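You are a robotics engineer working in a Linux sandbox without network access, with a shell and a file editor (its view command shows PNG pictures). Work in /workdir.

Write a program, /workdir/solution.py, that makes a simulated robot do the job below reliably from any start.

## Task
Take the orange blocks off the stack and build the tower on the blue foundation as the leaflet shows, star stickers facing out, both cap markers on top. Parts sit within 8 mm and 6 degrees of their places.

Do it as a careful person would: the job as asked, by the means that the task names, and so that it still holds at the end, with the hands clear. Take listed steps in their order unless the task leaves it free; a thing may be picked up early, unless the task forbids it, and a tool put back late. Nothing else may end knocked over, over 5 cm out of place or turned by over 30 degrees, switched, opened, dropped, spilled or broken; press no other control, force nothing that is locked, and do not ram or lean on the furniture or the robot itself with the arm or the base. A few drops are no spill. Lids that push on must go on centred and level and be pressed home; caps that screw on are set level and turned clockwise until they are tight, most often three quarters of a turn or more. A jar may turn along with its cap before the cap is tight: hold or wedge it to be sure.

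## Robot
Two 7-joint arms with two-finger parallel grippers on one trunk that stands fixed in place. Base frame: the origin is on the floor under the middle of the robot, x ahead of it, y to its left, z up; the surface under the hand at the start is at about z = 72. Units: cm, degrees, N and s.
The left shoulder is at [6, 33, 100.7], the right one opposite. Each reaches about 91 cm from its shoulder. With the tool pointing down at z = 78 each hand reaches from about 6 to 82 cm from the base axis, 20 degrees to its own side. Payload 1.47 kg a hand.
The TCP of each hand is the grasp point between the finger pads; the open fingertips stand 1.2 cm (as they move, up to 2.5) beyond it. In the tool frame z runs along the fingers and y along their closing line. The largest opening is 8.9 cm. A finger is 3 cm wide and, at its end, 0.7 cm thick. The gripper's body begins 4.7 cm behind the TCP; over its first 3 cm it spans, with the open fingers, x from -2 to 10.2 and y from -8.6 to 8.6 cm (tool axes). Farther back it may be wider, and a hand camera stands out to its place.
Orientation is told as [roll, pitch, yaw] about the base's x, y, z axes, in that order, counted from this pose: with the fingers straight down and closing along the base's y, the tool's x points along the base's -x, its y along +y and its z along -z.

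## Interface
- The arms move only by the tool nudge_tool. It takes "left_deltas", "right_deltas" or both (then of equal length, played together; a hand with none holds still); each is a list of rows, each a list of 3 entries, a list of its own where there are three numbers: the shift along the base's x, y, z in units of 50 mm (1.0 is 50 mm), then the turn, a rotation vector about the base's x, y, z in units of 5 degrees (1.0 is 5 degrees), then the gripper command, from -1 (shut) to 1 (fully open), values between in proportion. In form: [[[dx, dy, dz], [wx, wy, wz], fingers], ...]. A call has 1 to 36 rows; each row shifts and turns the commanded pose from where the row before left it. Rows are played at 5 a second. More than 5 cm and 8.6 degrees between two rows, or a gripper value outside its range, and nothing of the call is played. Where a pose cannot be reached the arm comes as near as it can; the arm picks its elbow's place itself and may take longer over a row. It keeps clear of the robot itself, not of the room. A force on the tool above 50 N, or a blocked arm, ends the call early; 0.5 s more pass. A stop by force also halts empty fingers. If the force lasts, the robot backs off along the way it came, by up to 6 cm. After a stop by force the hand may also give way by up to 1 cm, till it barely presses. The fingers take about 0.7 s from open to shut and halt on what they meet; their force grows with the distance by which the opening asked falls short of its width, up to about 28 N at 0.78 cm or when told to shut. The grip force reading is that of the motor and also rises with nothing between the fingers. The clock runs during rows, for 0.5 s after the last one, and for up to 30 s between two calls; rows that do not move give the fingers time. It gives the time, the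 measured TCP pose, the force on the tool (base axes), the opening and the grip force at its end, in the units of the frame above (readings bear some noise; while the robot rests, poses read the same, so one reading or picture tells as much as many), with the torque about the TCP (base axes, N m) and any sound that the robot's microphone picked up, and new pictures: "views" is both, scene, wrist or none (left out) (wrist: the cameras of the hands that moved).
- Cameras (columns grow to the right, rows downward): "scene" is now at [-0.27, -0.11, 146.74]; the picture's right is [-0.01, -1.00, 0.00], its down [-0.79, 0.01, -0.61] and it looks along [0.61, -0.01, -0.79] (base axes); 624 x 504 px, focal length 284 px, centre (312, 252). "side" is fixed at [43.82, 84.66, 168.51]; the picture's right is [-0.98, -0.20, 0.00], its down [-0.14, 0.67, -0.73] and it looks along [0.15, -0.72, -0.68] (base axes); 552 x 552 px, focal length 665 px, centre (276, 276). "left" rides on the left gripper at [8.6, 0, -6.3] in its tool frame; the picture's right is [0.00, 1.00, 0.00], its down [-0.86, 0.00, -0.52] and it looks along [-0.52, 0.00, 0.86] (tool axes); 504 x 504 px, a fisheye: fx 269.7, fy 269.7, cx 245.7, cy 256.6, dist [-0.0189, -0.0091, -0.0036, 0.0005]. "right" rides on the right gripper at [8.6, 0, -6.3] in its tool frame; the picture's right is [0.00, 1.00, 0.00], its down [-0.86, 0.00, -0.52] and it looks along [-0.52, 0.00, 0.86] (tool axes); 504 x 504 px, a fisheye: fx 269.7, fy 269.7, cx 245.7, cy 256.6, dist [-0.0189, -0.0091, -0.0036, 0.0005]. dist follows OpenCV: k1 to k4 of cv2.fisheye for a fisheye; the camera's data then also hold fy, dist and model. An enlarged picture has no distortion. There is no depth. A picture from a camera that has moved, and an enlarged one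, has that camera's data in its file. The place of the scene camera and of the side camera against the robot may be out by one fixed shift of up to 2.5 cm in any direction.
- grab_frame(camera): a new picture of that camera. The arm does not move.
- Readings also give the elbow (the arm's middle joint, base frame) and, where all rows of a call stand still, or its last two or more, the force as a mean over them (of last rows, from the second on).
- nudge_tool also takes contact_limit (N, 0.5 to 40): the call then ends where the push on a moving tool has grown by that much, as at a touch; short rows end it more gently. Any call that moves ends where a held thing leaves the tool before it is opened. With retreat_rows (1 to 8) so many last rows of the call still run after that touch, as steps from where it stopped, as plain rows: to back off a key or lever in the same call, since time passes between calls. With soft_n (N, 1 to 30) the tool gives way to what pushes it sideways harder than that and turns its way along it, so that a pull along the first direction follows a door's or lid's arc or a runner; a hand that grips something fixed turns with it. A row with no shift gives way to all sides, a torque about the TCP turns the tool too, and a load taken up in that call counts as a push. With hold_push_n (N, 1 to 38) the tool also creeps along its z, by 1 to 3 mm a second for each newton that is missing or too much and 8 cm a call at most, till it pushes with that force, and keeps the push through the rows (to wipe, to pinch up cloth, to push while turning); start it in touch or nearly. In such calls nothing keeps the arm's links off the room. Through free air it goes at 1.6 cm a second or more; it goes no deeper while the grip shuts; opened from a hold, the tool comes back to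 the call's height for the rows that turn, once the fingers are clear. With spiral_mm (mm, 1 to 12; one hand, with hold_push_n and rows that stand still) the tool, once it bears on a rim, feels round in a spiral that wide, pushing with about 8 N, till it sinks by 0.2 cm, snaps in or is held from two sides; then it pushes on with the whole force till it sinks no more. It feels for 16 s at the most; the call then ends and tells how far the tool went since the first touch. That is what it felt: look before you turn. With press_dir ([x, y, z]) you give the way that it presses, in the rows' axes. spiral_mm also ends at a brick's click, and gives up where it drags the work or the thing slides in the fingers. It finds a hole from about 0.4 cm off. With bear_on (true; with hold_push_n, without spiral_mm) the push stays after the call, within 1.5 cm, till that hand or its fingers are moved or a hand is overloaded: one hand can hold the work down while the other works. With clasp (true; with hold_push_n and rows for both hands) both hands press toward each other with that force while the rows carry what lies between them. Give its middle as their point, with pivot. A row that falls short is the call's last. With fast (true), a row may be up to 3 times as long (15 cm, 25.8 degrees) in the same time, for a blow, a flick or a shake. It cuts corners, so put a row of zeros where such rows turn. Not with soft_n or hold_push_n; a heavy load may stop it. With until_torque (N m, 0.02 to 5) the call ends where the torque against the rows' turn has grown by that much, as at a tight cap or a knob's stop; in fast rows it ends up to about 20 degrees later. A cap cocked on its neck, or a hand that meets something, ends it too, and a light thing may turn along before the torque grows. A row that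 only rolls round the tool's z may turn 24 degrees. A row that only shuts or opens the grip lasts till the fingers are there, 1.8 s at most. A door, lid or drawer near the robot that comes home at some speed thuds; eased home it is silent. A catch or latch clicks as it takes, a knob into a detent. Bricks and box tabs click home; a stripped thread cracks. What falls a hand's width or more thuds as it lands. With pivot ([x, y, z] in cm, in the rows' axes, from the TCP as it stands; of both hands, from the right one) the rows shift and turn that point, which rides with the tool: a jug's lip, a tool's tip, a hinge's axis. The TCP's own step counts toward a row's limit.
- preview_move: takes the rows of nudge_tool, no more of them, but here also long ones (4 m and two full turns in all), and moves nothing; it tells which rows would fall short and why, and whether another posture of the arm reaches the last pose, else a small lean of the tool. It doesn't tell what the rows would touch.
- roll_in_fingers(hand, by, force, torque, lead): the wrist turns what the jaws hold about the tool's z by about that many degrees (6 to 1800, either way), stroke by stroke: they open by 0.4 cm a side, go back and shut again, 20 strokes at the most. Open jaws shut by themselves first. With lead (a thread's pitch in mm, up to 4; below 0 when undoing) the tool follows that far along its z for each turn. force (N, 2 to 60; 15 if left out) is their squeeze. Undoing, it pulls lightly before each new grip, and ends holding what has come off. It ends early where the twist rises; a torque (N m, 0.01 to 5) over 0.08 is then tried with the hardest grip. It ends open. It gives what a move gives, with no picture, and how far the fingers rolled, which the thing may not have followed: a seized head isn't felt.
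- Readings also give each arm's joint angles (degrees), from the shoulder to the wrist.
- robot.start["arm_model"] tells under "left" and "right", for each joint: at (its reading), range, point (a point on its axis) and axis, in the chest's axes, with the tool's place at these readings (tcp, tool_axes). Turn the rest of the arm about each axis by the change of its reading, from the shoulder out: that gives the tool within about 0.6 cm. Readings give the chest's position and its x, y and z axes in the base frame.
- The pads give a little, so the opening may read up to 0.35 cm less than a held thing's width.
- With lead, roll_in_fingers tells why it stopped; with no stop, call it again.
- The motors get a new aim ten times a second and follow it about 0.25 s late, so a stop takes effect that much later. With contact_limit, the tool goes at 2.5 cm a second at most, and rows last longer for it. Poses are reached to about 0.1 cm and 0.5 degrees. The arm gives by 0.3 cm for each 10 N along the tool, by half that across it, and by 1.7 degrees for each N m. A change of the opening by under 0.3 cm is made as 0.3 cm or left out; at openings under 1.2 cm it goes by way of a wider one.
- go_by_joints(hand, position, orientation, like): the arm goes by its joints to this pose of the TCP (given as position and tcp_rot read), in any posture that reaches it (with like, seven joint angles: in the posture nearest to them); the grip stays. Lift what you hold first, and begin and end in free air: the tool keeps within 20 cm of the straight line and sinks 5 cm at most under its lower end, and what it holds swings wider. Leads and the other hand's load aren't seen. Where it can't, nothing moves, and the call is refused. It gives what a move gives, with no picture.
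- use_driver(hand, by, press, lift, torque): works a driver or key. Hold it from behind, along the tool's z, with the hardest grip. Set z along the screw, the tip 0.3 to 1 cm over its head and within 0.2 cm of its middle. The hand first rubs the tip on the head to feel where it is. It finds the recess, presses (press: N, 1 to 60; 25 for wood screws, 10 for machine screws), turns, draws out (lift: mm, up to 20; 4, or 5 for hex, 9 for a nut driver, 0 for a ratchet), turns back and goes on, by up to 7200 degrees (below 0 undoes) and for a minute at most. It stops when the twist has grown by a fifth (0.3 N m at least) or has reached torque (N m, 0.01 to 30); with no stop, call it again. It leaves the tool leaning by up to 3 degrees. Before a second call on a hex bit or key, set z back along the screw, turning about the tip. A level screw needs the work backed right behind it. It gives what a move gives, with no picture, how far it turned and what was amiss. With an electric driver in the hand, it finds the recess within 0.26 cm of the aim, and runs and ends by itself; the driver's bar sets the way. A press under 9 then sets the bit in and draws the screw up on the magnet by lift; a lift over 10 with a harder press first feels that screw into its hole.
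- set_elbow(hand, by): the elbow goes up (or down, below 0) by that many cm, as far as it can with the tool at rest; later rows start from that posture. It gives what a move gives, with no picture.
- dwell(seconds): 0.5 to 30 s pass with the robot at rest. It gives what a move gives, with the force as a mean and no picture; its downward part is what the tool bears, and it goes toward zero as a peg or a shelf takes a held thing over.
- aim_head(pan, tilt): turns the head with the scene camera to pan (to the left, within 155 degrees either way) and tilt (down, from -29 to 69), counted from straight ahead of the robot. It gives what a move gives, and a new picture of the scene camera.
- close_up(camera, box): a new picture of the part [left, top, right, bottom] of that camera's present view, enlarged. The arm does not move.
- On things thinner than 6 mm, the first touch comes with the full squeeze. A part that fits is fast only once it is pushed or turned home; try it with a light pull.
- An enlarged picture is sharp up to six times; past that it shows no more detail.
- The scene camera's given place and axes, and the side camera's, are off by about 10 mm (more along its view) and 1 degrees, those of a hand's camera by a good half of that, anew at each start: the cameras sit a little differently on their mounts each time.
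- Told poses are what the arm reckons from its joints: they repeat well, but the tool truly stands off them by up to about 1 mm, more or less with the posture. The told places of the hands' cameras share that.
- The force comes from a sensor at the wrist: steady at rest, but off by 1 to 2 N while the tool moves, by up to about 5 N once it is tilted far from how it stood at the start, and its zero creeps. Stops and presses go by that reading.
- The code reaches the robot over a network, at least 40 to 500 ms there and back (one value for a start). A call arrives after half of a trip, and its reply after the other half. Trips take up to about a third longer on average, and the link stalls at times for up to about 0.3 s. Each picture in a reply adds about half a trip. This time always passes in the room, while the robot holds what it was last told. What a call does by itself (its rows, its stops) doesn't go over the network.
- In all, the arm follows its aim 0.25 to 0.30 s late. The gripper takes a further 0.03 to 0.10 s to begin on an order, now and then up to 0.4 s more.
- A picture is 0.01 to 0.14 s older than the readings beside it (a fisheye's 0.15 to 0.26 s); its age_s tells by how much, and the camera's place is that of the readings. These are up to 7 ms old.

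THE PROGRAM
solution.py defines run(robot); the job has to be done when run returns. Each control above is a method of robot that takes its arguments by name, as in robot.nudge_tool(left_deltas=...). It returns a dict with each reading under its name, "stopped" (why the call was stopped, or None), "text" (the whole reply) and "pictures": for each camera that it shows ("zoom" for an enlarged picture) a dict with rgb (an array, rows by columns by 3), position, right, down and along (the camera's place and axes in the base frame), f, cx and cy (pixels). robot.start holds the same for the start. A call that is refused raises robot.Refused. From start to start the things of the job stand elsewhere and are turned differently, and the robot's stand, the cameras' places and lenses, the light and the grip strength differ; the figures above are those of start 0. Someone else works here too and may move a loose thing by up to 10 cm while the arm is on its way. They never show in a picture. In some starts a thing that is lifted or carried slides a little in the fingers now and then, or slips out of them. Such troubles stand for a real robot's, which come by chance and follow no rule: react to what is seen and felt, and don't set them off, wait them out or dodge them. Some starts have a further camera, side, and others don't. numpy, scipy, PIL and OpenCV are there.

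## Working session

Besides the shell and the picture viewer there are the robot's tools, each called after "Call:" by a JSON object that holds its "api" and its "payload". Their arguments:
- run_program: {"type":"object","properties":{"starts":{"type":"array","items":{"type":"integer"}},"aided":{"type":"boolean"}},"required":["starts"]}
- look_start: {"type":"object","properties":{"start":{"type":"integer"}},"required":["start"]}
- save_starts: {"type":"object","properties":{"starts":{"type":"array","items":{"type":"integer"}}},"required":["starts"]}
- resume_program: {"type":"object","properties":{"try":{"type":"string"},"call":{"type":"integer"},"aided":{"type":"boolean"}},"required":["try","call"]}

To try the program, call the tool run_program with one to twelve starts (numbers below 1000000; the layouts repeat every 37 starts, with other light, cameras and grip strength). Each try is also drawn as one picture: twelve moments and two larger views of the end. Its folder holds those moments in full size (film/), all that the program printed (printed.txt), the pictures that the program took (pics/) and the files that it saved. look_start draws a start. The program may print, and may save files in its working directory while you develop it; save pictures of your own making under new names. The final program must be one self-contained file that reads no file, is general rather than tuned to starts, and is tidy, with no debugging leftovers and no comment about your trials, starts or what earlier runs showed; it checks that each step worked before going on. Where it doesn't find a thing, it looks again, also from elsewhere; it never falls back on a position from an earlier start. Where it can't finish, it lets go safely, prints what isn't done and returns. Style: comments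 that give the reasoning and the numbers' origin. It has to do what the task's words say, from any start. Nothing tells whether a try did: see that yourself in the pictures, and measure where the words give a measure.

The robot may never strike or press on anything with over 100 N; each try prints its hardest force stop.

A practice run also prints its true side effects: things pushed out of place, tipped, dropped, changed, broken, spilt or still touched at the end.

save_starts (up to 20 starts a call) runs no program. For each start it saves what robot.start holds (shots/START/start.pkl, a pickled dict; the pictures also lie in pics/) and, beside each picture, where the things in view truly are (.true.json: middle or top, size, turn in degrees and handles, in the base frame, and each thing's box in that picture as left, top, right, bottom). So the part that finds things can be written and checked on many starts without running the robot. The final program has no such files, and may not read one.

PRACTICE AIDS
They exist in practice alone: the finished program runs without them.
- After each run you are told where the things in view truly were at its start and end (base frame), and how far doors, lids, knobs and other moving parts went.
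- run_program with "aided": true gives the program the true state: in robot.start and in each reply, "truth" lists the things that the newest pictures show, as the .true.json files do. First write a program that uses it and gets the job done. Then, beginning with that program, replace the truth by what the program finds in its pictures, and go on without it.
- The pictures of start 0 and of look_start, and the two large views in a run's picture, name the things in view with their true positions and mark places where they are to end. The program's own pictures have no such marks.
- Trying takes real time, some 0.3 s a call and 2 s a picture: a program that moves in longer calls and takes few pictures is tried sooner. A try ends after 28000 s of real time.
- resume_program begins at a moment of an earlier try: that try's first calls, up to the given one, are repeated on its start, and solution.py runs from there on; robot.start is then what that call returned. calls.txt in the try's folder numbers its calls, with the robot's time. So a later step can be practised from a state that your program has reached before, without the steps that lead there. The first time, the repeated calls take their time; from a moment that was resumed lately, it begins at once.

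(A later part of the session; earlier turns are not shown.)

View /workdir/v/m.png

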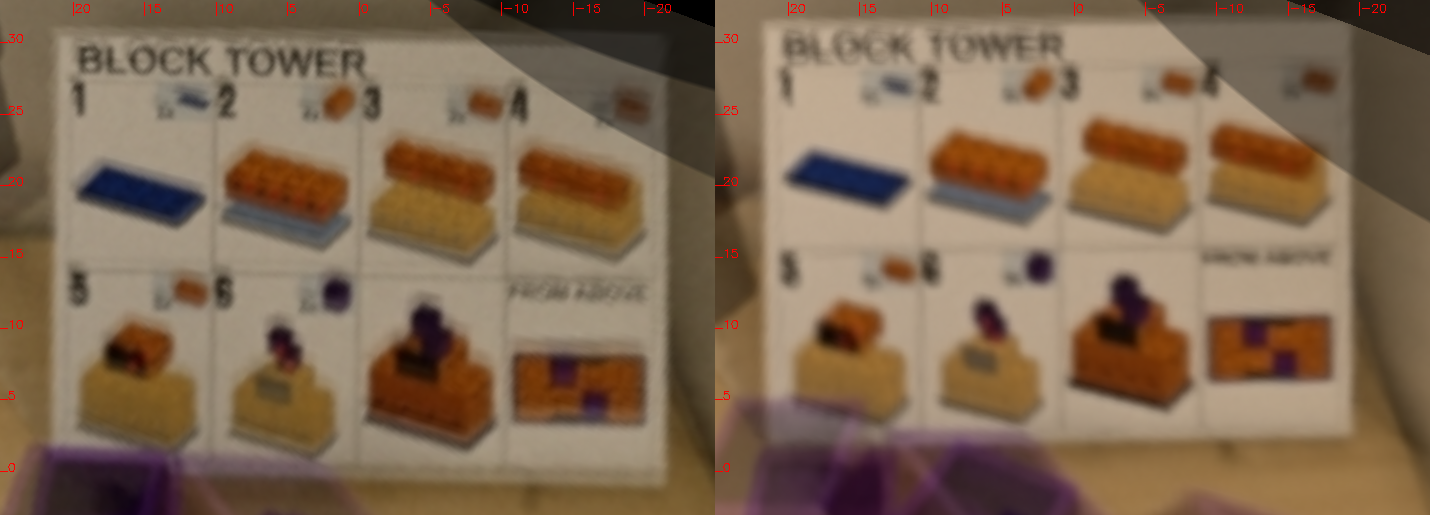

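```bash
cd /workdir && ls -la . src dev && wc -l src/*.py && cat build.sh
```

```text
.:
total 152
drwxr-xr-x 10 agent agent  4096 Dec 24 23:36 .
drwxr-xr-x 22 root  root   4096 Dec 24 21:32 ..
-rwxr-xr-x  1 agent agent   395 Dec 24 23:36 build.sh
drwxr-xr-x  2 agent agent  4096 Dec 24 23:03 dev
drwxr-xr-x  2 agent agent  4096 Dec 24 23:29 exp
-rw-r--r--  1 agent agent  1809 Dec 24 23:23 iksim.py
-rw-r--r--  1 agent agent   593 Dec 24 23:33 looks.py
-rw-r--r--  1 agent agent  2246 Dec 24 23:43 mock0.py
-rw-r--r--  1 agent agent   476 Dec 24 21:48 mont.py
-rw-r--r--  1 agent agent  1901 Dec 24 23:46 offplan.py
-rw-r--r--  1 agent agent  1313 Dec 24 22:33 ortho.py
drwxr-xr-x  2 agent agent  4096 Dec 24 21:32 pics
-rw-r--r--  1 agent agent  1449 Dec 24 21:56 reach.py
drwxr-xr-x 42 agent agent  4096 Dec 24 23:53 runs
-rw-r--r--  1 agent agent   998 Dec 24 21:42 sheet.py
drwxr-xr-x 39 agent agent  4096 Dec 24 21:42 shots
-rw-r--r--  1 agent agent   700 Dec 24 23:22 showlog.py
-rw-r--r--  1 agent agent 58977 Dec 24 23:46 solution.py
drwxr-xr-x  2 agent agent  4096 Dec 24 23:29 src
drwxr-xr-x  3 agent agent  4096 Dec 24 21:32 start0
-rw-r--r--  1 agent agent   894 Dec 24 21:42 summ.py
-rw-r--r--  1 agent agent   843 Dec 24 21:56 truth.py
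drwxr-xr-x  2 agent agent  4096 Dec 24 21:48 v

dev:
total 20
drwxr-xr-x  2 agent agent 4096 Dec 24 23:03 .
drwxr-xr-x 10 agent agent 4096 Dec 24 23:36 ..
-rw-r--r--  1 agent agent 4374 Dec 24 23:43 aided.py
-rw-r--r--  1 agent agent 1152 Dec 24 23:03 log.py

src:
total 76
drwxr-xr-x  2 agent agent  4096 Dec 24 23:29 .
drwxr-xr-x 10 agent agent  4096 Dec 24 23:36 ..
-rw-r--r--  1 agent agent  8253 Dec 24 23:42 10_head.py
-rw-r--r--  1 agent agent 10565 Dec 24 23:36 20_motion.py
-rw-r--r--  1 agent agent  5179 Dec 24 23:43 22_joints.py
-rw-r--r--  1 agent agent  4406 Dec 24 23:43 25_arm.py
-rw-r--r--  1 agent agent 16158 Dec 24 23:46 40_plan.py
-rw-r--r--  1 agent agent  8890 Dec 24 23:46 50_job.py
  203 src/10_head.py
  196 src/20_motion.py
   83 src/22_joints.py
   93 src/25_arm.py
  278 src/40_plan.py
  187 src/50_job.py
 1040 total
#!/bin/bash
# build.sh [aided|dev]: concatenates src/*.py into solution.py
cd /workdir
case "$1" in
  aided) cat src/10_head.py src/20_motion.py src/22_joints.py src/25_arm.py dev/aided.py src/40_plan.py src/50_job.py dev/log.py > solution.py;;
  dev) cat src/*.py dev/hooks.py > solution.py;;
  *) cat src/*.py > solution.py;;
esac
python3 -c "import ast;ast.parse(open('solution.py').read())"
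```

```bash
cd /workdir && cat src/10_head.py src/20_motion.py
```

```text
"""Builds the leaflet's block tower on the blue foundation.

The blocks are wider than the jaws open, so each is carried by one stud, and each cap by one wall.
Everything is found with the two hand cameras, by fitting the known shapes to the pictures.
Units are cm and degrees; a pose is a 4 x 4 matrix in the base frame.
"""
import contextlib
import itertools

import cv2
import numpy as np
from scipy import ndimage
from scipy.spatial.transform import Rotation

# Sizes of the kit. A part's frame lies in the middle of its underside, x along its length.
PITCH = 10.3                     # from stud to stud
STUD_HEIGHT = 2.5
STUD_WIDTH = 5.3                 # near its foot, where the pads take it
CAP_WALL = 0.8
BODY = {'block': (20.3, 10.1, 10.2), 'cap': (8.6, 8.6, 9.4),
        'foundation': (43.7, 23.0, 3.0), 'stack': (43.7, 33.4, 3.0)}
STUD_GRID = {'block': (2, 1), 'cap': (0, 0), 'foundation': (4, 2), 'stack': (4, 3)}
LEAFLET = (19.3, 42.0, 26.5)     # an A-frame: depth, width, height; its print faces its -x
PLATE, LAYER = BODY['foundation'][2], BODY['block'][2]
TABLE = 72.0                     # as the task gives it; the cameras refine it

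HANDS = ('left', 'right')
DOWN = np.diag([-1.0, 1.0, -1.0])    # the tool's axes at roll = pitch = yaw = 0


class Trouble(Exception):
    """A step did not go as planned; the hand is free again and the step may be tried anew."""


class GiveUp(Exception):
    """The job cannot be finished."""


# ---------------------------------------------------------------- poses

def pose(rotation=np.eye(3), position=(0, 0, 0)):
    T = np.eye(4)
    T[:3, :3], T[:3, 3] = rotation, position
    return T


def turn(vector):
    """The rotation matrix of a rotation vector in degrees."""
    return Rotation.from_rotvec(np.asarray(vector, float), degrees=True).as_matrix()


def turn_vector(matrix):
    return Rotation.from_matrix(matrix).as_rotvec(degrees=True)


def upright(x, y, z, yaw=0.0):
    return pose(turn([0, 0, yaw]), (x, y, z))


def yaw_of(T):
    return np.degrees(np.arctan2(T[1, 0], T[0, 0]))


def tilt_of(T):
    return np.degrees(np.arccos(np.clip(T[2, 2], -1, 1)))


def inverse(T):
    return np.linalg.inv(T)


def apply(T, points):
    """Points (n x 3) through one pose or a stack of poses."""
    return np.asarray(points) @ np.swapaxes(T[..., :3, :3], -1, -2) + T[..., None, :3, 3]


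def shifted(T, offset):
    out = np.array(T, float)
    out[..., :3, 3] += offset
    return out


def raised(T, height):
    return shifted(T, (0, 0, height))


def difference(A, B):
    """The distance and the angle between two poses."""
    return np.linalg.norm(A[:3, 3] - B[:3, 3]), np.linalg.norm(turn_vector(A[:3, :3] @ B[:3, :3].T))


def between(A, B, share):
    spin = turn_vector(B[:3, :3] @ A[:3, :3].T)
    return pose(turn(share * spin) @ A[:3, :3], A[:3, 3] + share * (B[:3, 3] - A[:3, 3]))


def grid(*axes):
    return np.array(list(itertools.product(*axes)), float).reshape(-1, len(axes))


def wrap(angle, period=360.0):
    return (angle + period / 2) % period - period / 2


# ---------------------------------------------------------------- the things on the table

class Part:
    """A block, cap, plate or the leaflet. A starred block has its sticker on its -y side."""

    def __init__(self, kind, T, starred=False, plate=None):
        self.kind, self.T, self.starred = kind, T, starred
        self.plate = plate           # the plate that it stands on and would move with
        self.handled = False         # whether it has left the place where it stood at first

    def studs(self):
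        """The middles of the studs' feet, in the part's frame."""
        nx, ny = STUD_GRID[self.kind]
        return grid((np.arange(nx) - (nx - 1) / 2) * PITCH, (np.arange(ny) - (ny - 1) / 2) * PITCH,
                    [BODY[self.kind][2]])

    def boxes(self):
        """The solid as boxes in the part's frame: middles and half sizes, the body first."""
        if self.kind == 'leaflet':
            depth, width, height = LEAFLET
            steps = np.array([1, 2, 3, 4]) / 4       # the A-frame as a staircase that encloses it
            half = np.c_[depth / 2 * (1.25 - steps), np.full(4, width / 2), height * steps / 2]
            return half * (0, 0, 1), half
        size = np.array(BODY[self.kind])
        studs = self.studs() + (0, 0, STUD_HEIGHT / 2)
        stud = np.array([STUD_WIDTH, STUD_WIDTH, STUD_HEIGHT]) / 2
        return np.vstack([size * (0, 0, 0.5), studs]), np.vstack([size / 2] + [stud] * len(studs))

    def middle(self):
        return apply(self.T, [(0, 0, BODY[self.kind][2] / 2)])[0]

    def skin(self):
        """Points on the underside and round the top, closer together than a stud is wide."""
        length, width, height = BODY[self.kind]
        xs = np.linspace(-length / 2, length / 2, int(length / 4) + 2)
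        ys = np.linspace(-width / 2, width / 2, int(width / 4) + 2)
        return np.vstack([grid(xs, ys, [0]), grid(xs[[0, -1]], ys[[0, -1]], [height / 2, height])])


class Obstacles:
    """Parts as upright prisms that reach down to the table: nothing is ever passed from below."""

    def __init__(self, parts, table, walls):
        self.table, self.walls = table, walls        # the walls' x ahead and y to the right
        rows = []
        for part in parts:
            middles, halves = part.boxes()
            R = part.T[:3, :3]
            level = R[:, np.argmin(abs(R[2, :2]))]            # an axis of the part that lies level
            along = level[:2] / np.linalg.norm(level[:2])
            axes = np.array([[*along, 0], [-along[1], along[0], 0], [0, 0, 1]])
            middles, halves = apply(part.T, middles), halves @ abs(axes @ R).T
            rows += [(*m[:2], *along, *h[:2], m[2] + h[2]) for m, h in zip(middles, halves)]
        self.prisms = np.array(rows, np.float32).reshape(-1, 7)
        self.top = self.prisms[:, 6].max(initial=table)

    def lift_needed(self, points, radii):
        """How far each set of balls (... x n x 3) must rise to be clear; below 0 where it is clear."""
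        points, radii = points.astype(np.float32), np.asarray(radii, np.float32)
        need = self.table + radii - points[..., 2]
        for x, y, cos, sin, half_x, half_y, top in self.prisms:
            dx, dy = points[..., 0] - x, points[..., 1] - y
            out_x = np.maximum(abs(dx * cos + dy * sin) - half_x, 0)
            out_y = np.maximum(abs(dy * cos - dx * sin) - half_y, 0)
            inside = radii ** 2 - out_x ** 2 - out_y ** 2
            need = np.maximum(need, np.where(inside > 0, top + np.sqrt(abs(inside)) - points[..., 2], -99))
        walled = (points[..., 0] + radii > self.walls[0]) | (points[..., 1] - radii < self.walls[1])
        return np.where(walled, 99, need).max(-1)


class World:
    """What is known of the things on the table."""

    def __init__(self):
        self.table = TABLE
        self.parts = []
        self.foundation = self.stack = None

    def obstacles(self, skip=None):
        if not self.parts:           # nothing is known yet, but nothing of the kit is higher than the leaflet
            return Obstacles([], self.table + LEAFLET[2] + 1, (88, -90))
        # The walls lie beyond everything that stands on the table, and beyond the robot's own elbow room.
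        corners = np.vstack([apply(part.T, grid(*np.transpose([middle - half, middle + half])))
                             for part in self.parts for middle, half in [[box[0] for box in part.boxes()]]])
        walls = (max(corners[:, 0].max() + 2, 88), min(corners[:, 1].min() - 2, -68))
        return Obstacles([part for part in self.parts if part is not skip], self.table, walls)

    def move(self, part, T):
        """Puts a part at a new pose, along with all that stands on it."""
        change = T @ inverse(part.T)
        for other in self.parts:
            if other is part or other.plate is part:
                other.T = change @ other.T

    def covered(self, part):
        studs = apply(part.T, part.studs())
        return any(other is not part and other.kind in ('block', 'cap') and
                   (abs(apply(inverse(other.T), studs)) < (*np.array(BODY[other.kind][:2]) / 2, 4)).all(1).any()
                   for other in self.parts)

# ---------------------------------------------------------------- reach and free paths

def fingertip(gap):
    """How far the fingertips stand beyond the TCP: 1.2 cm when open, 2.5 cm when shut, on an arc."""
    return np.interp(gap, [0, 3, 5.3, 7.1, 8.9], [2.5, 2.4, 2.1, 1.75, 1.2])


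def body_points(gap):
    """Points on the hull of the hand in the tool frame, taken from pictures of it; the fingers are left out."""
    return np.vstack([grid([-1, 1], [-gap / 2 - 4.1, gap / 2 + 4.1], [-5.6]),       # knuckles
                      grid([-2.1, 2.1], [-4.8, 0, 4.8], [-4.7]),                    # body
                      grid([-2.9, 2.9], [-4.8, 0, 4.8], [-10]),
                      grid([-3.6, 3.6], [-4.5, 0, 4.5], [-14, -18, -22, -27]),      # flange and last link
                      grid([-5.3], [-2.2, 2.2], [-7.8, -11.4]),                     # the box on its back
                      grid([7.5, 10.2], [-1.4, 1.4], [-6.2, -9.5])])                # camera


def finger_points(gap):
    return grid([-1.5, 1.5], [-gap / 2 - 1.1, 0, gap / 2 + 1.1], [fingertip(gap), -2])


def hand_points(gap):
    return np.vstack([body_points(gap), finger_points(gap)])


def to_coordinates(T):
    """A tool pose as x, y, z, yaw and the two parts of its lean; a carried part stays level as yaw runs."""
    M = T[:3, :3] @ DOWN
    quaternion = Rotation.from_matrix(M).as_quat()
    yaw = wrap(2 * np.degrees(np.arctan2(quaternion[2], quaternion[3])))
    return np.r_[T[:3, 3], yaw, turn_vector(turn([0, 0, -yaw]) @ M)[:2]]


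def to_poses(coordinates):
    c = np.atleast_2d(coordinates)
    zero = np.zeros(len(c))
    T = np.tile(np.eye(4), (len(c), 1, 1))
    T[:, :3, :3] = turn(np.c_[zero, zero, c[:, 3]]) @ turn(np.c_[c[:, 4:], zero]) @ DOWN
    T[:, :3, 3] = c[:, :3]
    return T


# Weights that make cm and degrees comparable: a row may take 5 cm or 8.6 degrees.
EFFORT = np.array([1, 1, 1, 0.5, 0.5, 0.5])


def measured(path):
    """The length of a path of coordinates, and a function that gives its points at any distances along it."""
    run = np.r_[0, np.cumsum(np.linalg.norm(np.diff(path, axis=0) * EFFORT, axis=1) + 1e-6)]
    return run[-1], lambda distance: np.stack([np.interp(distance, run, column) for column in path.T], 1)


def along(path):
    """Poses about 2.5 cm apart along a path of coordinates."""
    length, at = measured(path)
    return to_poses(at(np.linspace(0, length, int(length / 2.5) + 2)))


class Reach:
    """What one arm can reach, from the link lengths in robot.start['arm_model']."""
    SPARE = 0.6          # cm kept from the full stretch
    NEAREST = 22.0       # cm from shoulder to wrist, below which the arm folds onto itself
    TRUNK = 36.0         # nearer than this x, a carried block could swing against the robot's trunk
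    ROLL_GAP = 18.0      # the last joint stops 5 degrees short of camera-to-shoulder; the rest is for the elbow's swing

    def __init__(self, start, hand):
        self.joints = Joints(start, hand)
        self.shoulder, elbow, wrist = self.joints.points[[1, 3, 5]]
        tool_z, tcp = self.joints.tool[:3, 2], self.joints.tool[:3, 3]
        self.upper, self.fore = np.linalg.norm(elbow - self.shoulder), np.linalg.norm(wrist - elbow)
        self.behind = (tcp - wrist) @ tool_z                 # the wrist lies this far behind the TCP ...
        self.aside = np.linalg.norm(tcp - wrist - self.behind * tool_z)    # ... and this far off its axis

    def wrist(self, T):
        """The wrist's place nearest the shoulder, and its bearing round the tool's z from the camera."""
        on_axis = T[..., :3, 3] - self.behind * T[..., :3, 2]
        x, y = (np.sum((self.shoulder - on_axis) * T[..., :3, k], -1) for k in (0, 1))
        roll = np.arctan2(y, x)
        side = np.cos(roll)[..., None] * T[..., :3, 0] + np.sin(roll)[..., None] * T[..., :3, 1]
        return on_axis + self.aside * side, np.degrees(roll)

    def spare(self, T):
        """The stretch left at each pose, in cm; below 0 where it is out of reach."""
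        wrist, roll = self.wrist(T)
        distance = np.linalg.norm(wrist - self.shoulder, axis=-1)
        spare = self.upper + self.fore - self.SPARE - distance
        return np.where((distance > self.NEAREST) & (abs(roll) > self.ROLL_GAP), spare, -99)

    def balls(self, T, points, margin):
        """Balls round the given tool points and along the forearm, with the elbow up."""
        wrist = self.wrist(T)[0]
        line = wrist - self.shoulder
        distance = np.linalg.norm(line, axis=-1, keepdims=True)
        line = line / distance
        up = np.array([0, 0, 1.0]) - line * line[..., 2:]
        up /= np.linalg.norm(up, axis=-1, keepdims=True)
        along = (self.upper ** 2 - self.fore ** 2 + distance ** 2) / (2 * distance)
        elbow = self.shoulder + along * line + np.sqrt(np.maximum(self.upper ** 2 - along ** 2, 0)) * up
        # The elbow swings as it likes, so only half of its height over the line is counted on.
        elbow = (elbow + self.shoulder + along * line) / 2
        forearm = np.stack([wrist + share * (elbow - wrist) for share in (0, 0.2, 0.4, 0.6, 0.8)], -2)
        radii = np.r_[np.zeros(len(points)), np.full(5, 6.0)] + margin
        return np.concatenate([apply(T, points), forearm], -2), radii

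    def clear(self, T, points, obstacles, margin):
        return obstacles.lift_needed(*self.balls(T, points, margin)) <= 0

    def perch(self, T, obstacles):
        """A pose over T, or nearer the shoulder, that is high enough to be left or reached by the joints.

        Such a move may sink by 5 cm, and the fingertips stand 2.5 cm lower still.
        """
        T = raised(T, max(obstacles.top + 9 - T[2, 3], 0))
        outward = np.r_[T[:2, 3] - self.shoulder[:2], 0]
        radius = np.linalg.norm(outward)
        poses = shifted([T] * 20, np.outer(np.linspace(min(radius, 62), 30, 20) / radius - 1, outward))
        return poses[np.argmax(self.spare(poses) > 2)]

    def routes(self, start, goal, points, obstacles, margin, headroom):
        """Free paths between two poses as rows of coordinates, the plainest first.

        After the straight line come ways that are straight or bent over the ground, and as low as they can be:
        the height follows what has to be passed, plus as much of the headroom as the arm can reach.
        """
        a, b = to_coordinates(start), to_coordinates(goal)
        short = wrap(b[3] - a[3])
        line = np.array([a, np.r_[b[:3], a[3] + short, b[4:]]])
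        if (self.spare(along(line)) >= -0.2).all() and self.clear(along(line), points, obstacles, margin + 1).all():
            yield line
        inward = self.shoulder[:2] - (a[:2] + b[:2]) / 2
        inward /= np.linalg.norm(inward)
        timings = ((0, 1), (0.25, 0.75), (0, 0.5), (0.5, 1))          # when along the way the hand turns
        for bend, spin, (begin, end) in itertools.product((0, 8, 16, 26, -10), (short, short - 360 * np.sign(short)), timings):
            step = np.r_[b[:2] - a[:2], 0, spin, b[4:] - a[4:]]
            s = np.linspace(0, 1, int((np.linalg.norm(step * EFFORT) + 2 * abs(bend)) / 1.5) + 3)
            path = a + np.outer(s, step)
            path[:, 3:] = a[3:] + np.outer(np.clip((s - begin) / (end - begin), 0, 1), step[3:])
            path[:, :2] += np.outer(np.sin(np.pi * s) * bend, inward)
            path[:, 0] = np.maximum(path[:, 0], min(a[0], b[0], self.TRUNK))
            path[:, 2] = min(a[2], b[2])
            path = self._with_heights(path, a[2], b[2], points, obstacles, margin, headroom)
            if path is not None:
                yield path

    def route(self, angles, start, goal, points, obstacles, margin, headroom):
        """The first free path that the arm can follow with ease from this posture, else the best one, or None."""
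        best, most = None, -0.1
        for path in itertools.islice(self.routes(start, goal, points, obstacles, margin, headroom), 12):
            room = self.joints.room(angles[None], along(path), obstacles)[0]
            if room > most:
                best, most = path, room
            if most > 0.5:
                break
        return best

    def _with_heights(self, path, first, last, points, obstacles, margin, headroom):
        T = to_poses(path)
        if (abs(self.wrist(T)[1]) < self.ROLL_GAP).any():
            return None
        need = path[:, 2] + obstacles.lift_needed(*self.balls(T, points, margin))
        need = ndimage.maximum_filter1d(need, 3)          # covers what lies between two samples
        need[[0, -1]] = np.maximum(need[[0, -1]], (first - headroom, last - headroom))
        # Rise once and sink once, with no dips between.
        hull = np.minimum(np.maximum.accumulate(need), np.maximum.accumulate(need[::-1])[::-1])
        for extra in np.linspace(headroom, 0, 4):
            height = hull + extra
            if extra == headroom:                         # with reach to spare, ramps replace the steps
                distance = abs(np.subtract.outer(*[np.arange(len(path))] * 2))
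                height = np.maximum(height, (height - 3.0 * distance).max(1))
            height = np.maximum(height, min(first, last))
            out = np.vstack([path[:1], path, path[-1:]])
            out[:, 2] = np.r_[first, max(height[0], first), height[1:-1], max(height[-1], last), last]
            T = to_poses(out[1:-1])
            if (self.spare(T) >= -0.2).all() and self.clear(T, points, obstacles, margin - 0.3).all():
                return out
        return None


def timed(path, speed):
    """The path cut into calls of at most 34 rows, which speed up and slow down gently and ease round corners."""
    length, at = measured(path)
    gain = 1.0           # cm per row per row: 0.25 m/s^2, far too little to swing a block in the fingers
    for calls in itertools.count(1):
        pieces = []
        for begin, end in itertools.pairwise(np.linspace(0, length, calls + 1)):
            s = np.linspace(begin, end, int((end - begin) / 0.25) + 3)
            kink = np.linalg.norm((at(s - 1.5) + at(s + 1.5) - 2 * at(s)) * EFFORT, axis=1)
            limit = np.minimum(speed, 2.0 / (kink + 1e-6))
            limit[[0, -1]] = min(speed, 0.3)
            v = np.sqrt((limit ** 2 + 2 * gain * abs(s[:, None] - s)).min(1))
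            clock = np.r_[0, np.cumsum(2 * np.diff(s) / (v[1:] + v[:-1]))]
            pieces.append(at(np.interp(np.linspace(0, clock[-1], int(clock[-1]) + 2), clock, s)))
        if max(map(len, pieces)) <= 35:
            return [to_poses(piece) for piece in pieces]
```

```bash
cd /workdir && cat src/22_joints.py src/25_arm.py src/50_job.py
```

```text
class Joints:
    """An arm's joints, from robot.start['arm_model'], to foresee what posture a path will leave it in.

    The arm follows rows with the least joint motion, so its posture depends on the whole way it has come.
    """

    def __init__(self, start, hand):
        model = start['arm_model'][hand]
        chest = pose(np.array(start['chest axes']).T, start['chest position'])
        self.rest, self.range = np.array(model['at']), np.array(model['range'])
        self.points = apply(chest, model['point'])
        self.axes = np.array(model['axis']) @ chest[:3, :3].T
        self.axes /= np.linalg.norm(self.axes, axis=1, keepdims=True)
        self.tool = chest @ pose(Rotation.from_matrix(np.array(model['tool_axes']).T).as_matrix(), model['tcp'])
        self.twists = np.zeros((7, 4, 4))
        self.twists[:, :3, :3] = np.cross(np.eye(3), self.axes[:, None])
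        self.twists[:, :3, 3] = np.cross(self.points, self.axes)

    def forward(self, angles):
        """The tool's pose, and each joint's point and axis, for one set of angles or a stack of them."""
        change = np.radians(angles - self.rest)[..., None, None]
        links = np.eye(4) + np.sin(change) * self.twists + (1 - np.cos(change)) * (self.twists @ self.twists)
        for k in range(1, 7):
            links[..., k, :, :] = links[..., k - 1, :, :] @ links[..., k, :, :]
        points = (links[..., :3, :3] @ self.points[..., None])[..., 0] + links[..., :3, 3]
        return links[..., 6, :, :] @ self.tool, points, (links[..., :3, :3] @ self.axes[..., None])[..., 0]

    def toward(self, angles, goals, free=np.ones(7)):
        """One step of least joint motion (in metres and radians, as the arm weighs them) for a stack of postures."""
        T, points, axes = self.forward(angles)
        miss = np.c_[(goals[..., :3, 3] - T[:, :3, 3]) / 100,
                     np.radians(turn_vector(goals[..., :3, :3] @ T[:, :3, :3].swapaxes(1, 2)))]
        effect = np.concatenate([np.cross(axes, T[:, None, :3, 3] - points) / 100, axes], -1) * free[:, None]
        step = np.degrees(effect @ np.linalg.solve(effect.swapaxes(1, 2) @ effect + 1e-5 * np.eye(6), miss[..., None]))[..., 0]
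        return angles + step / np.maximum(abs(step).max(1, keepdims=True) / 20, 1)

    def postures(self, T, swings):
        """Postures that reach a pose with the elbow up, swung aside by each of these angles of the third joint."""
        x, y = (T[:3, 3] - 20 * T[:3, 2] - self.points[0])[:2]           # about where the wrist is
        heading, mirror = np.degrees(np.arctan2(y, x)), np.sign(self.axes[0, 2])
        roll = wrap(heading - to_coordinates(T)[3] + 180)
        angles = np.array([(mirror * heading, 10, swing, 100, 0, 70, mirror * roll) for swing in swings])
        for _ in range(20):
            angles = self.toward(angles, T, np.array([1, 1, 0, 1, 1, 1, 1.0]))
        return wrap(angles)

    def balls(self, angles):
        """Balls round the elbow, forearm and wrist. The housings stand out 10 cm along their joints' axes."""
        _, points, axes = self.forward(angles)
        elbow, wrist = points[..., 3, :], points[..., 5, :]
        tube = wrist + np.sum((elbow - wrist) * axes[..., 4, :], -1, keepdims=True) * axes[..., 4, :]
        balls = [wrist + share * (end - wrist) for end in (elbow, tube) for share in (0.2, 0.4, 0.6, 0.8)]
        balls += [point + side * axes[..., joint, :] for side in (-4, 4)
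                  for point, joint in ((elbow, 3), (0.75 * elbow + 0.25 * wrist, 3), (wrist, 5), (0.8 * wrist + 0.2 * tube, 5))]
        return np.stack(balls, -2), np.full(len(balls), 6.0)

    def clear_between(self, first, last, obstacles):
        """Whether the hand and the links pass clear of things as all joints turn evenly between two postures."""
        angles = np.linspace(first, last, 25)
        hand = apply(self.forward(angles)[0], hand_points(OPEN))
        return max(obstacles.lift_needed(hand, 1.5).max(), obstacles.lift_needed(*self.balls(angles)).max()) < 0

    def room(self, starts, poses, obstacles):
        """How freely the arm gets along closely spaced poses from each posture: 1 is ample, below 0 it fails."""
        angles = [starts]
        for T in poses:
            angles.append(self.toward(self.toward(angles[-1], T), T))
        angles = np.array(angles[1:])
        ends = np.minimum(angles - self.range[:, 0], self.range[:, 1] - angles).min((0, 2))
        miss = np.linalg.norm(self.forward(angles)[0][..., :3, 3] - poses[:, None, :3, 3], axis=-1).max(0)
        whirl = abs(np.diff(angles[..., ::2], axis=0)).max((0, 2))     # large near a singular posture
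        clearance = -obstacles.lift_needed(*self.balls(angles)).max(0)
        return np.min([(ends - 3) / 15, (0.8 - miss) / 0.5, (20 - whirl) / 10, clearance / 4, np.ones(len(ends))], 0)

    def posture(self, poses, obstacles):
        """The best posture from which to go along these poses, and its room."""
        swings = np.arange(-60, 61, 15)
        starts = self.postures(poses[0], swings)
        room = self.room(starts, poses, obstacles)
        best = np.argmax(room - abs(swings) / 300)
        return starts[best], room[best]


# ---------------------------------------------------------------- moving an arm

OPEN = 8.9                       # the largest opening of the jaws
BRISK, STEADY, SLOW = 4.0, 3.0, 0.8      # cm per row: empty, carrying, and close to things


class Arm:
    """One arm, with its latest readings."""

    def __init__(self, robot, hand):
        self.robot, self.hand, self.reach = robot, hand, Reach(robot.start, hand)
        self.note(robot.start)
        self.aim = self.T            # the commanded pose, from which the next rows count
        self.opening = OPEN          # the commanded opening
        self.load = self.held = None     # the part in the fingers, and its pose in the tool frame

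    def note(self, reply):
        tilt = Rotation.from_euler('xyz', reply[f'{self.hand}_tcp_rot'], degrees=True).as_matrix()
        self.T = pose(tilt @ DOWN, reply[f'{self.hand}_position'])
        self.gap = reply[f'{self.hand}_finger_gap']
        self.force = np.array(reply[f'{self.hand}_contact_force'])
        self.angles = np.array(reply[f'{self.hand}_joint angles'], float)

    def holding(self):
        return self.opening == 0 and self.gap > CAP_WALL / 2

    def settle(self, aim):
        """The tool scatters round its aim by 0.1 cm and 0.5 degrees; only a clear miss is taken over in full."""
        distance, angle = difference(aim, self.T)
        self.aim = between(aim, self.T, 1.0 if distance > 0.5 or angle > 2 else 0.25)

    def play(self, poses, **options):
        """One call through the given poses. Returns why it was stopped, or None."""
        poses = [self.aim, *poses]
        fingers = float(np.clip(2 * self.opening / OPEN - 1, -1, 1))
        rows = [[((B[:3, 3] - A[:3, 3]) / 5).tolist(), (turn_vector(B[:3, :3] @ A[:3, :3].T) / 5).tolist(), fingers]
                for A, B in itertools.pairwise(poses)]
        reply = self.robot.nudge_tool(**{f'{self.hand}_deltas': rows}, **options)
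        self.note(reply)
        aim = poses[-1]
        if reply['stopped']:         # the command then stays where the tool got to on its way
            passed = [between(A, B, share) for A, B in itertools.pairwise(poses) for share in np.linspace(0, 1, 9)]
            aim = min(passed, key=lambda P: np.dot(difference(P, self.T), (1, 0.3)))
        self.settle(aim)
        return reply['stopped']

    def through(self, poses):
        """One call through free air."""
        stopped = self.play(poses)
        if stopped:
            raise Trouble(f'the {self.hand} arm was stopped: {stopped}')
        distance, angle = difference(self.T, poses[-1])
        if distance > 1.5 or angle > 4:
            raise Trouble(f'the {self.hand} arm fell short by {distance:.1f} cm and {angle:.0f} degrees')

    def follow(self, path, speed):
        for piece in timed(path, speed):
            self.through(piece[1:])

    def swing(self, angles):
        """Goes by the joints to a posture. Returns whether it got there."""
        goal = self.reach.joints.forward(angles)[0]
        try:
            reply = self.robot.go_by_joints(
                hand=self.hand, position=goal[:3, 3].tolist(), like=angles.tolist(),
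                orientation=Rotation.from_matrix(goal[:3, :3] @ DOWN).as_euler('xyz', degrees=True).tolist())
        except self.robot.Refused:
            return False
        self.note(reply)
        self.settle(goal)
        return not reply['stopped']

    def legs(self, goals, step):
        """Poses along straight legs from the commanded pose through the goals."""
        poses = []
        for A, B in itertools.pairwise([self.aim, *goals]):
            count = int(max(np.multiply(difference(A, B), (1, 0.5))) / step) + 1
            poses += [between(A, B, k / count) for k in range(1, count + 1)]
        return poses if len(poses) <= 36 else self.legs(goals, 1.2 * step)

    def feel(self, goals, force):
        """Goes through nearby poses and stops at a touch of that force. Returns why it stopped, or None."""
        return self.play(self.legs(goals, 0.45), contact_limit=force)     # guarded rows go 0.5 cm at most

    def glide(self, goals, speed=SLOW):
        """Goes through nearby poses in free air."""
        self.through(self.legs(goals, speed))

    def jaws(self, opening):
        self.opening = opening
        self.play([self.aim] * 2)    # the first row lasts till the fingers are there, the second lets them settle


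# ---------------------------------------------------------------- the job

def tool_pose(arm, x, y, z, camera_side, lean):
    """The left hand with its camera to that side (a bearing) and its fingers leaning that way; the right mirrors it."""
    side = np.sign(arm.reach.shoulder[1])
    return pose(turn([0, 0, side * camera_side + 180]) @ turn([0, lean, 0]) @ DOWN, (x, side * y, z))


PARKED = (34, 44, 126, -60, 45)          # out of the other arm's way, with the middle of the table in view
# High views of the whole table. The hand turns widely between them, which shows how its camera sits.
ROUND = (PARKED, (42, 44, 124, 120, 0), (44, 44, 124, 0, 35), (44, 16, 124, -40, 40), (46, 8, 124, -90, 0))
SLIDE_PER_GAP = 4.0                      # the stud's taper: the jaws close by 1 mm as it slides out by 4 mm


class Job:
    def __init__(self, robot):
        self.arms = {hand: Arm(robot, hand) for hand in HANDS}
        self.world = World()
        self.eyes = Eyes(robot, self.world, self.arms)
        self.planner = Planner(self.world, {hand: arm.reach for hand, arm in self.arms.items()})
        self.steps = tower_steps()
        self.slots = [slot for step in self.steps for slot in step]

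    # ---- getting about

    def other(self, arm):
        return self.arms[HANDS[arm.hand == HANDS[0]]]

    def go(self, arm, goal):
        """Takes an empty hand to a pose along a free path."""
        if max(difference(arm.aim, goal)) > 1:
            path = arm.reach.route(arm.angles, arm.aim, goal, hand_points(arm.opening), self.world.obstacles(), 1.0, 3.0)
            if path is None:
                raise Trouble(f'the {arm.hand} hand has no free path')
            arm.follow(path, BRISK)

    def travel(self, arm, goal, posture=None):
        """Takes an empty hand up, over by its joints, and down to a pose, so that it arrives in a chosen posture."""
        obstacles, joints = self.world.obstacles(), arm.reach.joints
        self.go(arm, arm.reach.perch(arm.aim, obstacles))
        if posture is None:
            posture = joints.postures(arm.reach.perch(goal, obstacles), [0])[0]
        home = joints.postures(tool_pose(arm, 42, 36, 128, 0, 0), [0])[0]
        # A wide swing can be refused, as the tool would stray too far from the straight line; smaller ones are not.
        for stops in ([posture], [(arm.angles + posture) / 2, posture], [home, posture]):
            if all(joints.clear_between(arm.angles, stop, obstacles) and arm.swing(stop) for stop in stops):
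                return self.go(arm, goal)
        raise Trouble(f'the {arm.hand} arm cannot change its posture')

    def park(self, arm):
        goal = tool_pose(arm, *PARKED)
        if max(difference(arm.aim, goal)) > 3:
            self.travel(arm, goal)

    def look_round(self):
        views = []
        for arm in self.arms.values():
            self.park(self.other(arm))
            if arm.opening < OPEN:
                self.go(arm, arm.reach.perch(arm.aim, self.world.obstacles()))
                arm.jaws(OPEN)
            for place in ROUND:
                self.travel(arm, tool_pose(arm, *place))
                views.append(self.eyes.look(arm))
        return views

    def viewpoint(self, arm, grasp):
        """Where the hand stands off a grasp to look at it: over it, and as far back along the fingers as it reaches."""
        for back in (4.5, 3.0, 1.5):
            T = shifted(raised(grasp, UNSEAT), -back * grasp[:3, 2])
            if arm.reach.spare(T) > 0:
                return T
        return raised(grasp, UNSEAT)

    # ---- one carry

    def take(self, arm, carry):
        """Grips the part and lifts it off its studs."""
        part, grips = carry.part, GRIPS[carry.part.kind]
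        self.park(self.other(arm))
        arm.opening = grips.opening
        self.travel(arm, self.viewpoint(arm, part.T @ carry.grip), carry.posture)
        if arm.gap < grips.opening - 0.3 or arm.gap > grips.opening + 0.3:
            arm.jaws(grips.opening)
        expected = part.T
        if not self.eyes.confirm(part, [self.eyes.look(arm)]) or difference(expected, part.T)[0] > 1.5:
            raise Trouble(f'a {part.kind} is not where it was')
        grasp = part.T @ carry.grip
        touched = arm.feel([raised(grasp, UNSEAT), grasp], 7)
        if not touched:
            arm.jaws(0)
        if touched or abs(arm.gap - grips.width) > 0.45:
            arm.jaws(grips.opening)
            arm.glide([raised(arm.aim, UNSEAT)])
            raise Trouble(f'the grip on a {part.kind} failed')
        arm.load, arm.held, first_gap = part, inverse(arm.T) @ part.T, arm.gap
        self.eyes.debug('gripped', arm)
        arm.glide([raised(arm.aim, UNSEAT)])
        slide = SLIDE_PER_GAP * max(first_gap - arm.gap, 0)
        arm.held = inverse(arm.T) @ raised(arm.T @ arm.held, -slide)
        self.eyes.debug('lifted', arm)
        arm.glide([raised(arm.aim, slide), shifted(arm.aim, self.planner.sidestep(part, part.T) + (0, 0, slide))])

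    def bring(self, arm, spot):
        """Carries the load to its hover beside the spot."""
        hover, hull, obstacles = self.planner.errand(arm.load, arm.held, spot)
        for margin in MARGINS:
            path = arm.reach.route(arm.angles, arm.aim, hover, hull, obstacles, margin, 1.5)
            if path is not None:
                return arm.follow(path, STEADY)
        raise Trouble(f'the {arm.load.kind} has no free path')

    def put(self, arm, spot):
        """Sets the load down on a spot and lets go."""
        part = arm.load
        for _ in range(3):
            expected = spot.seated()
            self.bring(arm, spot)
            views = [self.eyes.look(arm), self.eyes.look(self.other(arm))]
            self.eyes.in_hand(arm, views)
            if spot.plate and not self.eyes.confirm(spot.plate, views):
                raise Trouble(f'the {spot.plate.kind} is not where it was')
            if difference(expected, spot.seated())[0] < 1.2:
                break
        goal = spot.released() @ inverse(arm.held)
        # A socket takes a stud from 6 mm off; should it ride on the stud all the same, places that far round are tried.
        for offset in ((0, 0), (0.5, 0), (-0.5, 0), (0, 0.5), (0, -0.5)):
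            aim = shifted(goal, spot.seated()[:3, :2] @ offset)
            stopped = arm.feel([raised(aim, HOVER), raised(aim, -0.8)], 5)
            print('   seat', np.round(arm.T[:3, 3] - goal[:3, 3], 2), arm.force, arm.gap, (stopped or '')[:40])
            if not arm.holding():
                raise Trouble(f'the {part.kind} slipped out')
            if arm.T[2, 3] - goal[2, 3] < STUD_HEIGHT / 2:
                break
            arm.glide([raised(arm.aim, max(goal[2, 3] + HOVER - arm.aim[2, 3], 0.3))])
        else:
            raise Trouble(f'the {part.kind} does not go onto its studs')
        arm.load = None
        arm.jaws(OPEN if spot.tip else GRIPS[part.kind].opening)
        spot.receive(part)
        arm.glide([raised(arm.aim, UNSEAT), self.viewpoint(arm, arm.aim)], 1.2)
        self.eyes.confirm(part, [self.eyes.look(arm)])
        error = inverse(spot.seated()) @ part.T
        print('   placed', np.round(error[:3, 3], 2), round(yaw_of(error), 1), self.eyes.tilt)

    def carry_out(self, carry):
        arm, part = self.arms[carry.hand], carry.part
        lean = np.degrees(np.arcsin(carry.grip[2, 0]))
        print(f'{self.eyes.now():.0f}s', carry.spot.slot and carry.spot.slot.name, carry.hand, f'lean {lean:.0f} tip {carry.spot.tip}', carry.part.T[:3, 3].round(1), carry.spot.seated()[:3, 3].round(1))
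        try:
            self.take(arm, carry)
            self.put(arm, carry.spot)
        except Trouble as trouble:
            print('   TROUBLE', trouble, arm.gap, arm.T[:3, 3])
            if arm.holding():
                raise GiveUp('trouble while holding')
            if arm.load:
                arm.load = None
                arm.jaws(OPEN)
                arm.glide([raised(arm.aim, 3)])
            self.eyes.search(self.look_round(), carry.part)

    def build(self):
        self.eyes.discover(self.look_round())
        for step in self.steps:
            for slot in min((step, step[::-1]), key=lambda order: self.planner.rehearse(order, self.slots)):
                for attempt in range(6):
                    carry = (slot.kind == 'block' and self.planner.rescue(self.slots)) or self.planner.next_carry(slot, self.slots)[1]
                    if carry is None:
                        raise GiveUp('no plan')
                    self.carry_out(carry)
                    if slot.part:
                        break
        self.eyes.search(self.look_round(), None)
        for arm in self.arms.values():
            self.park(arm)


def run(robot):
    job = Job(robot)
    try:
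        job.build()
    except (GiveUp, Trouble) as why:
        print('gave up:', why)
    job.eyes.finish(job)
```

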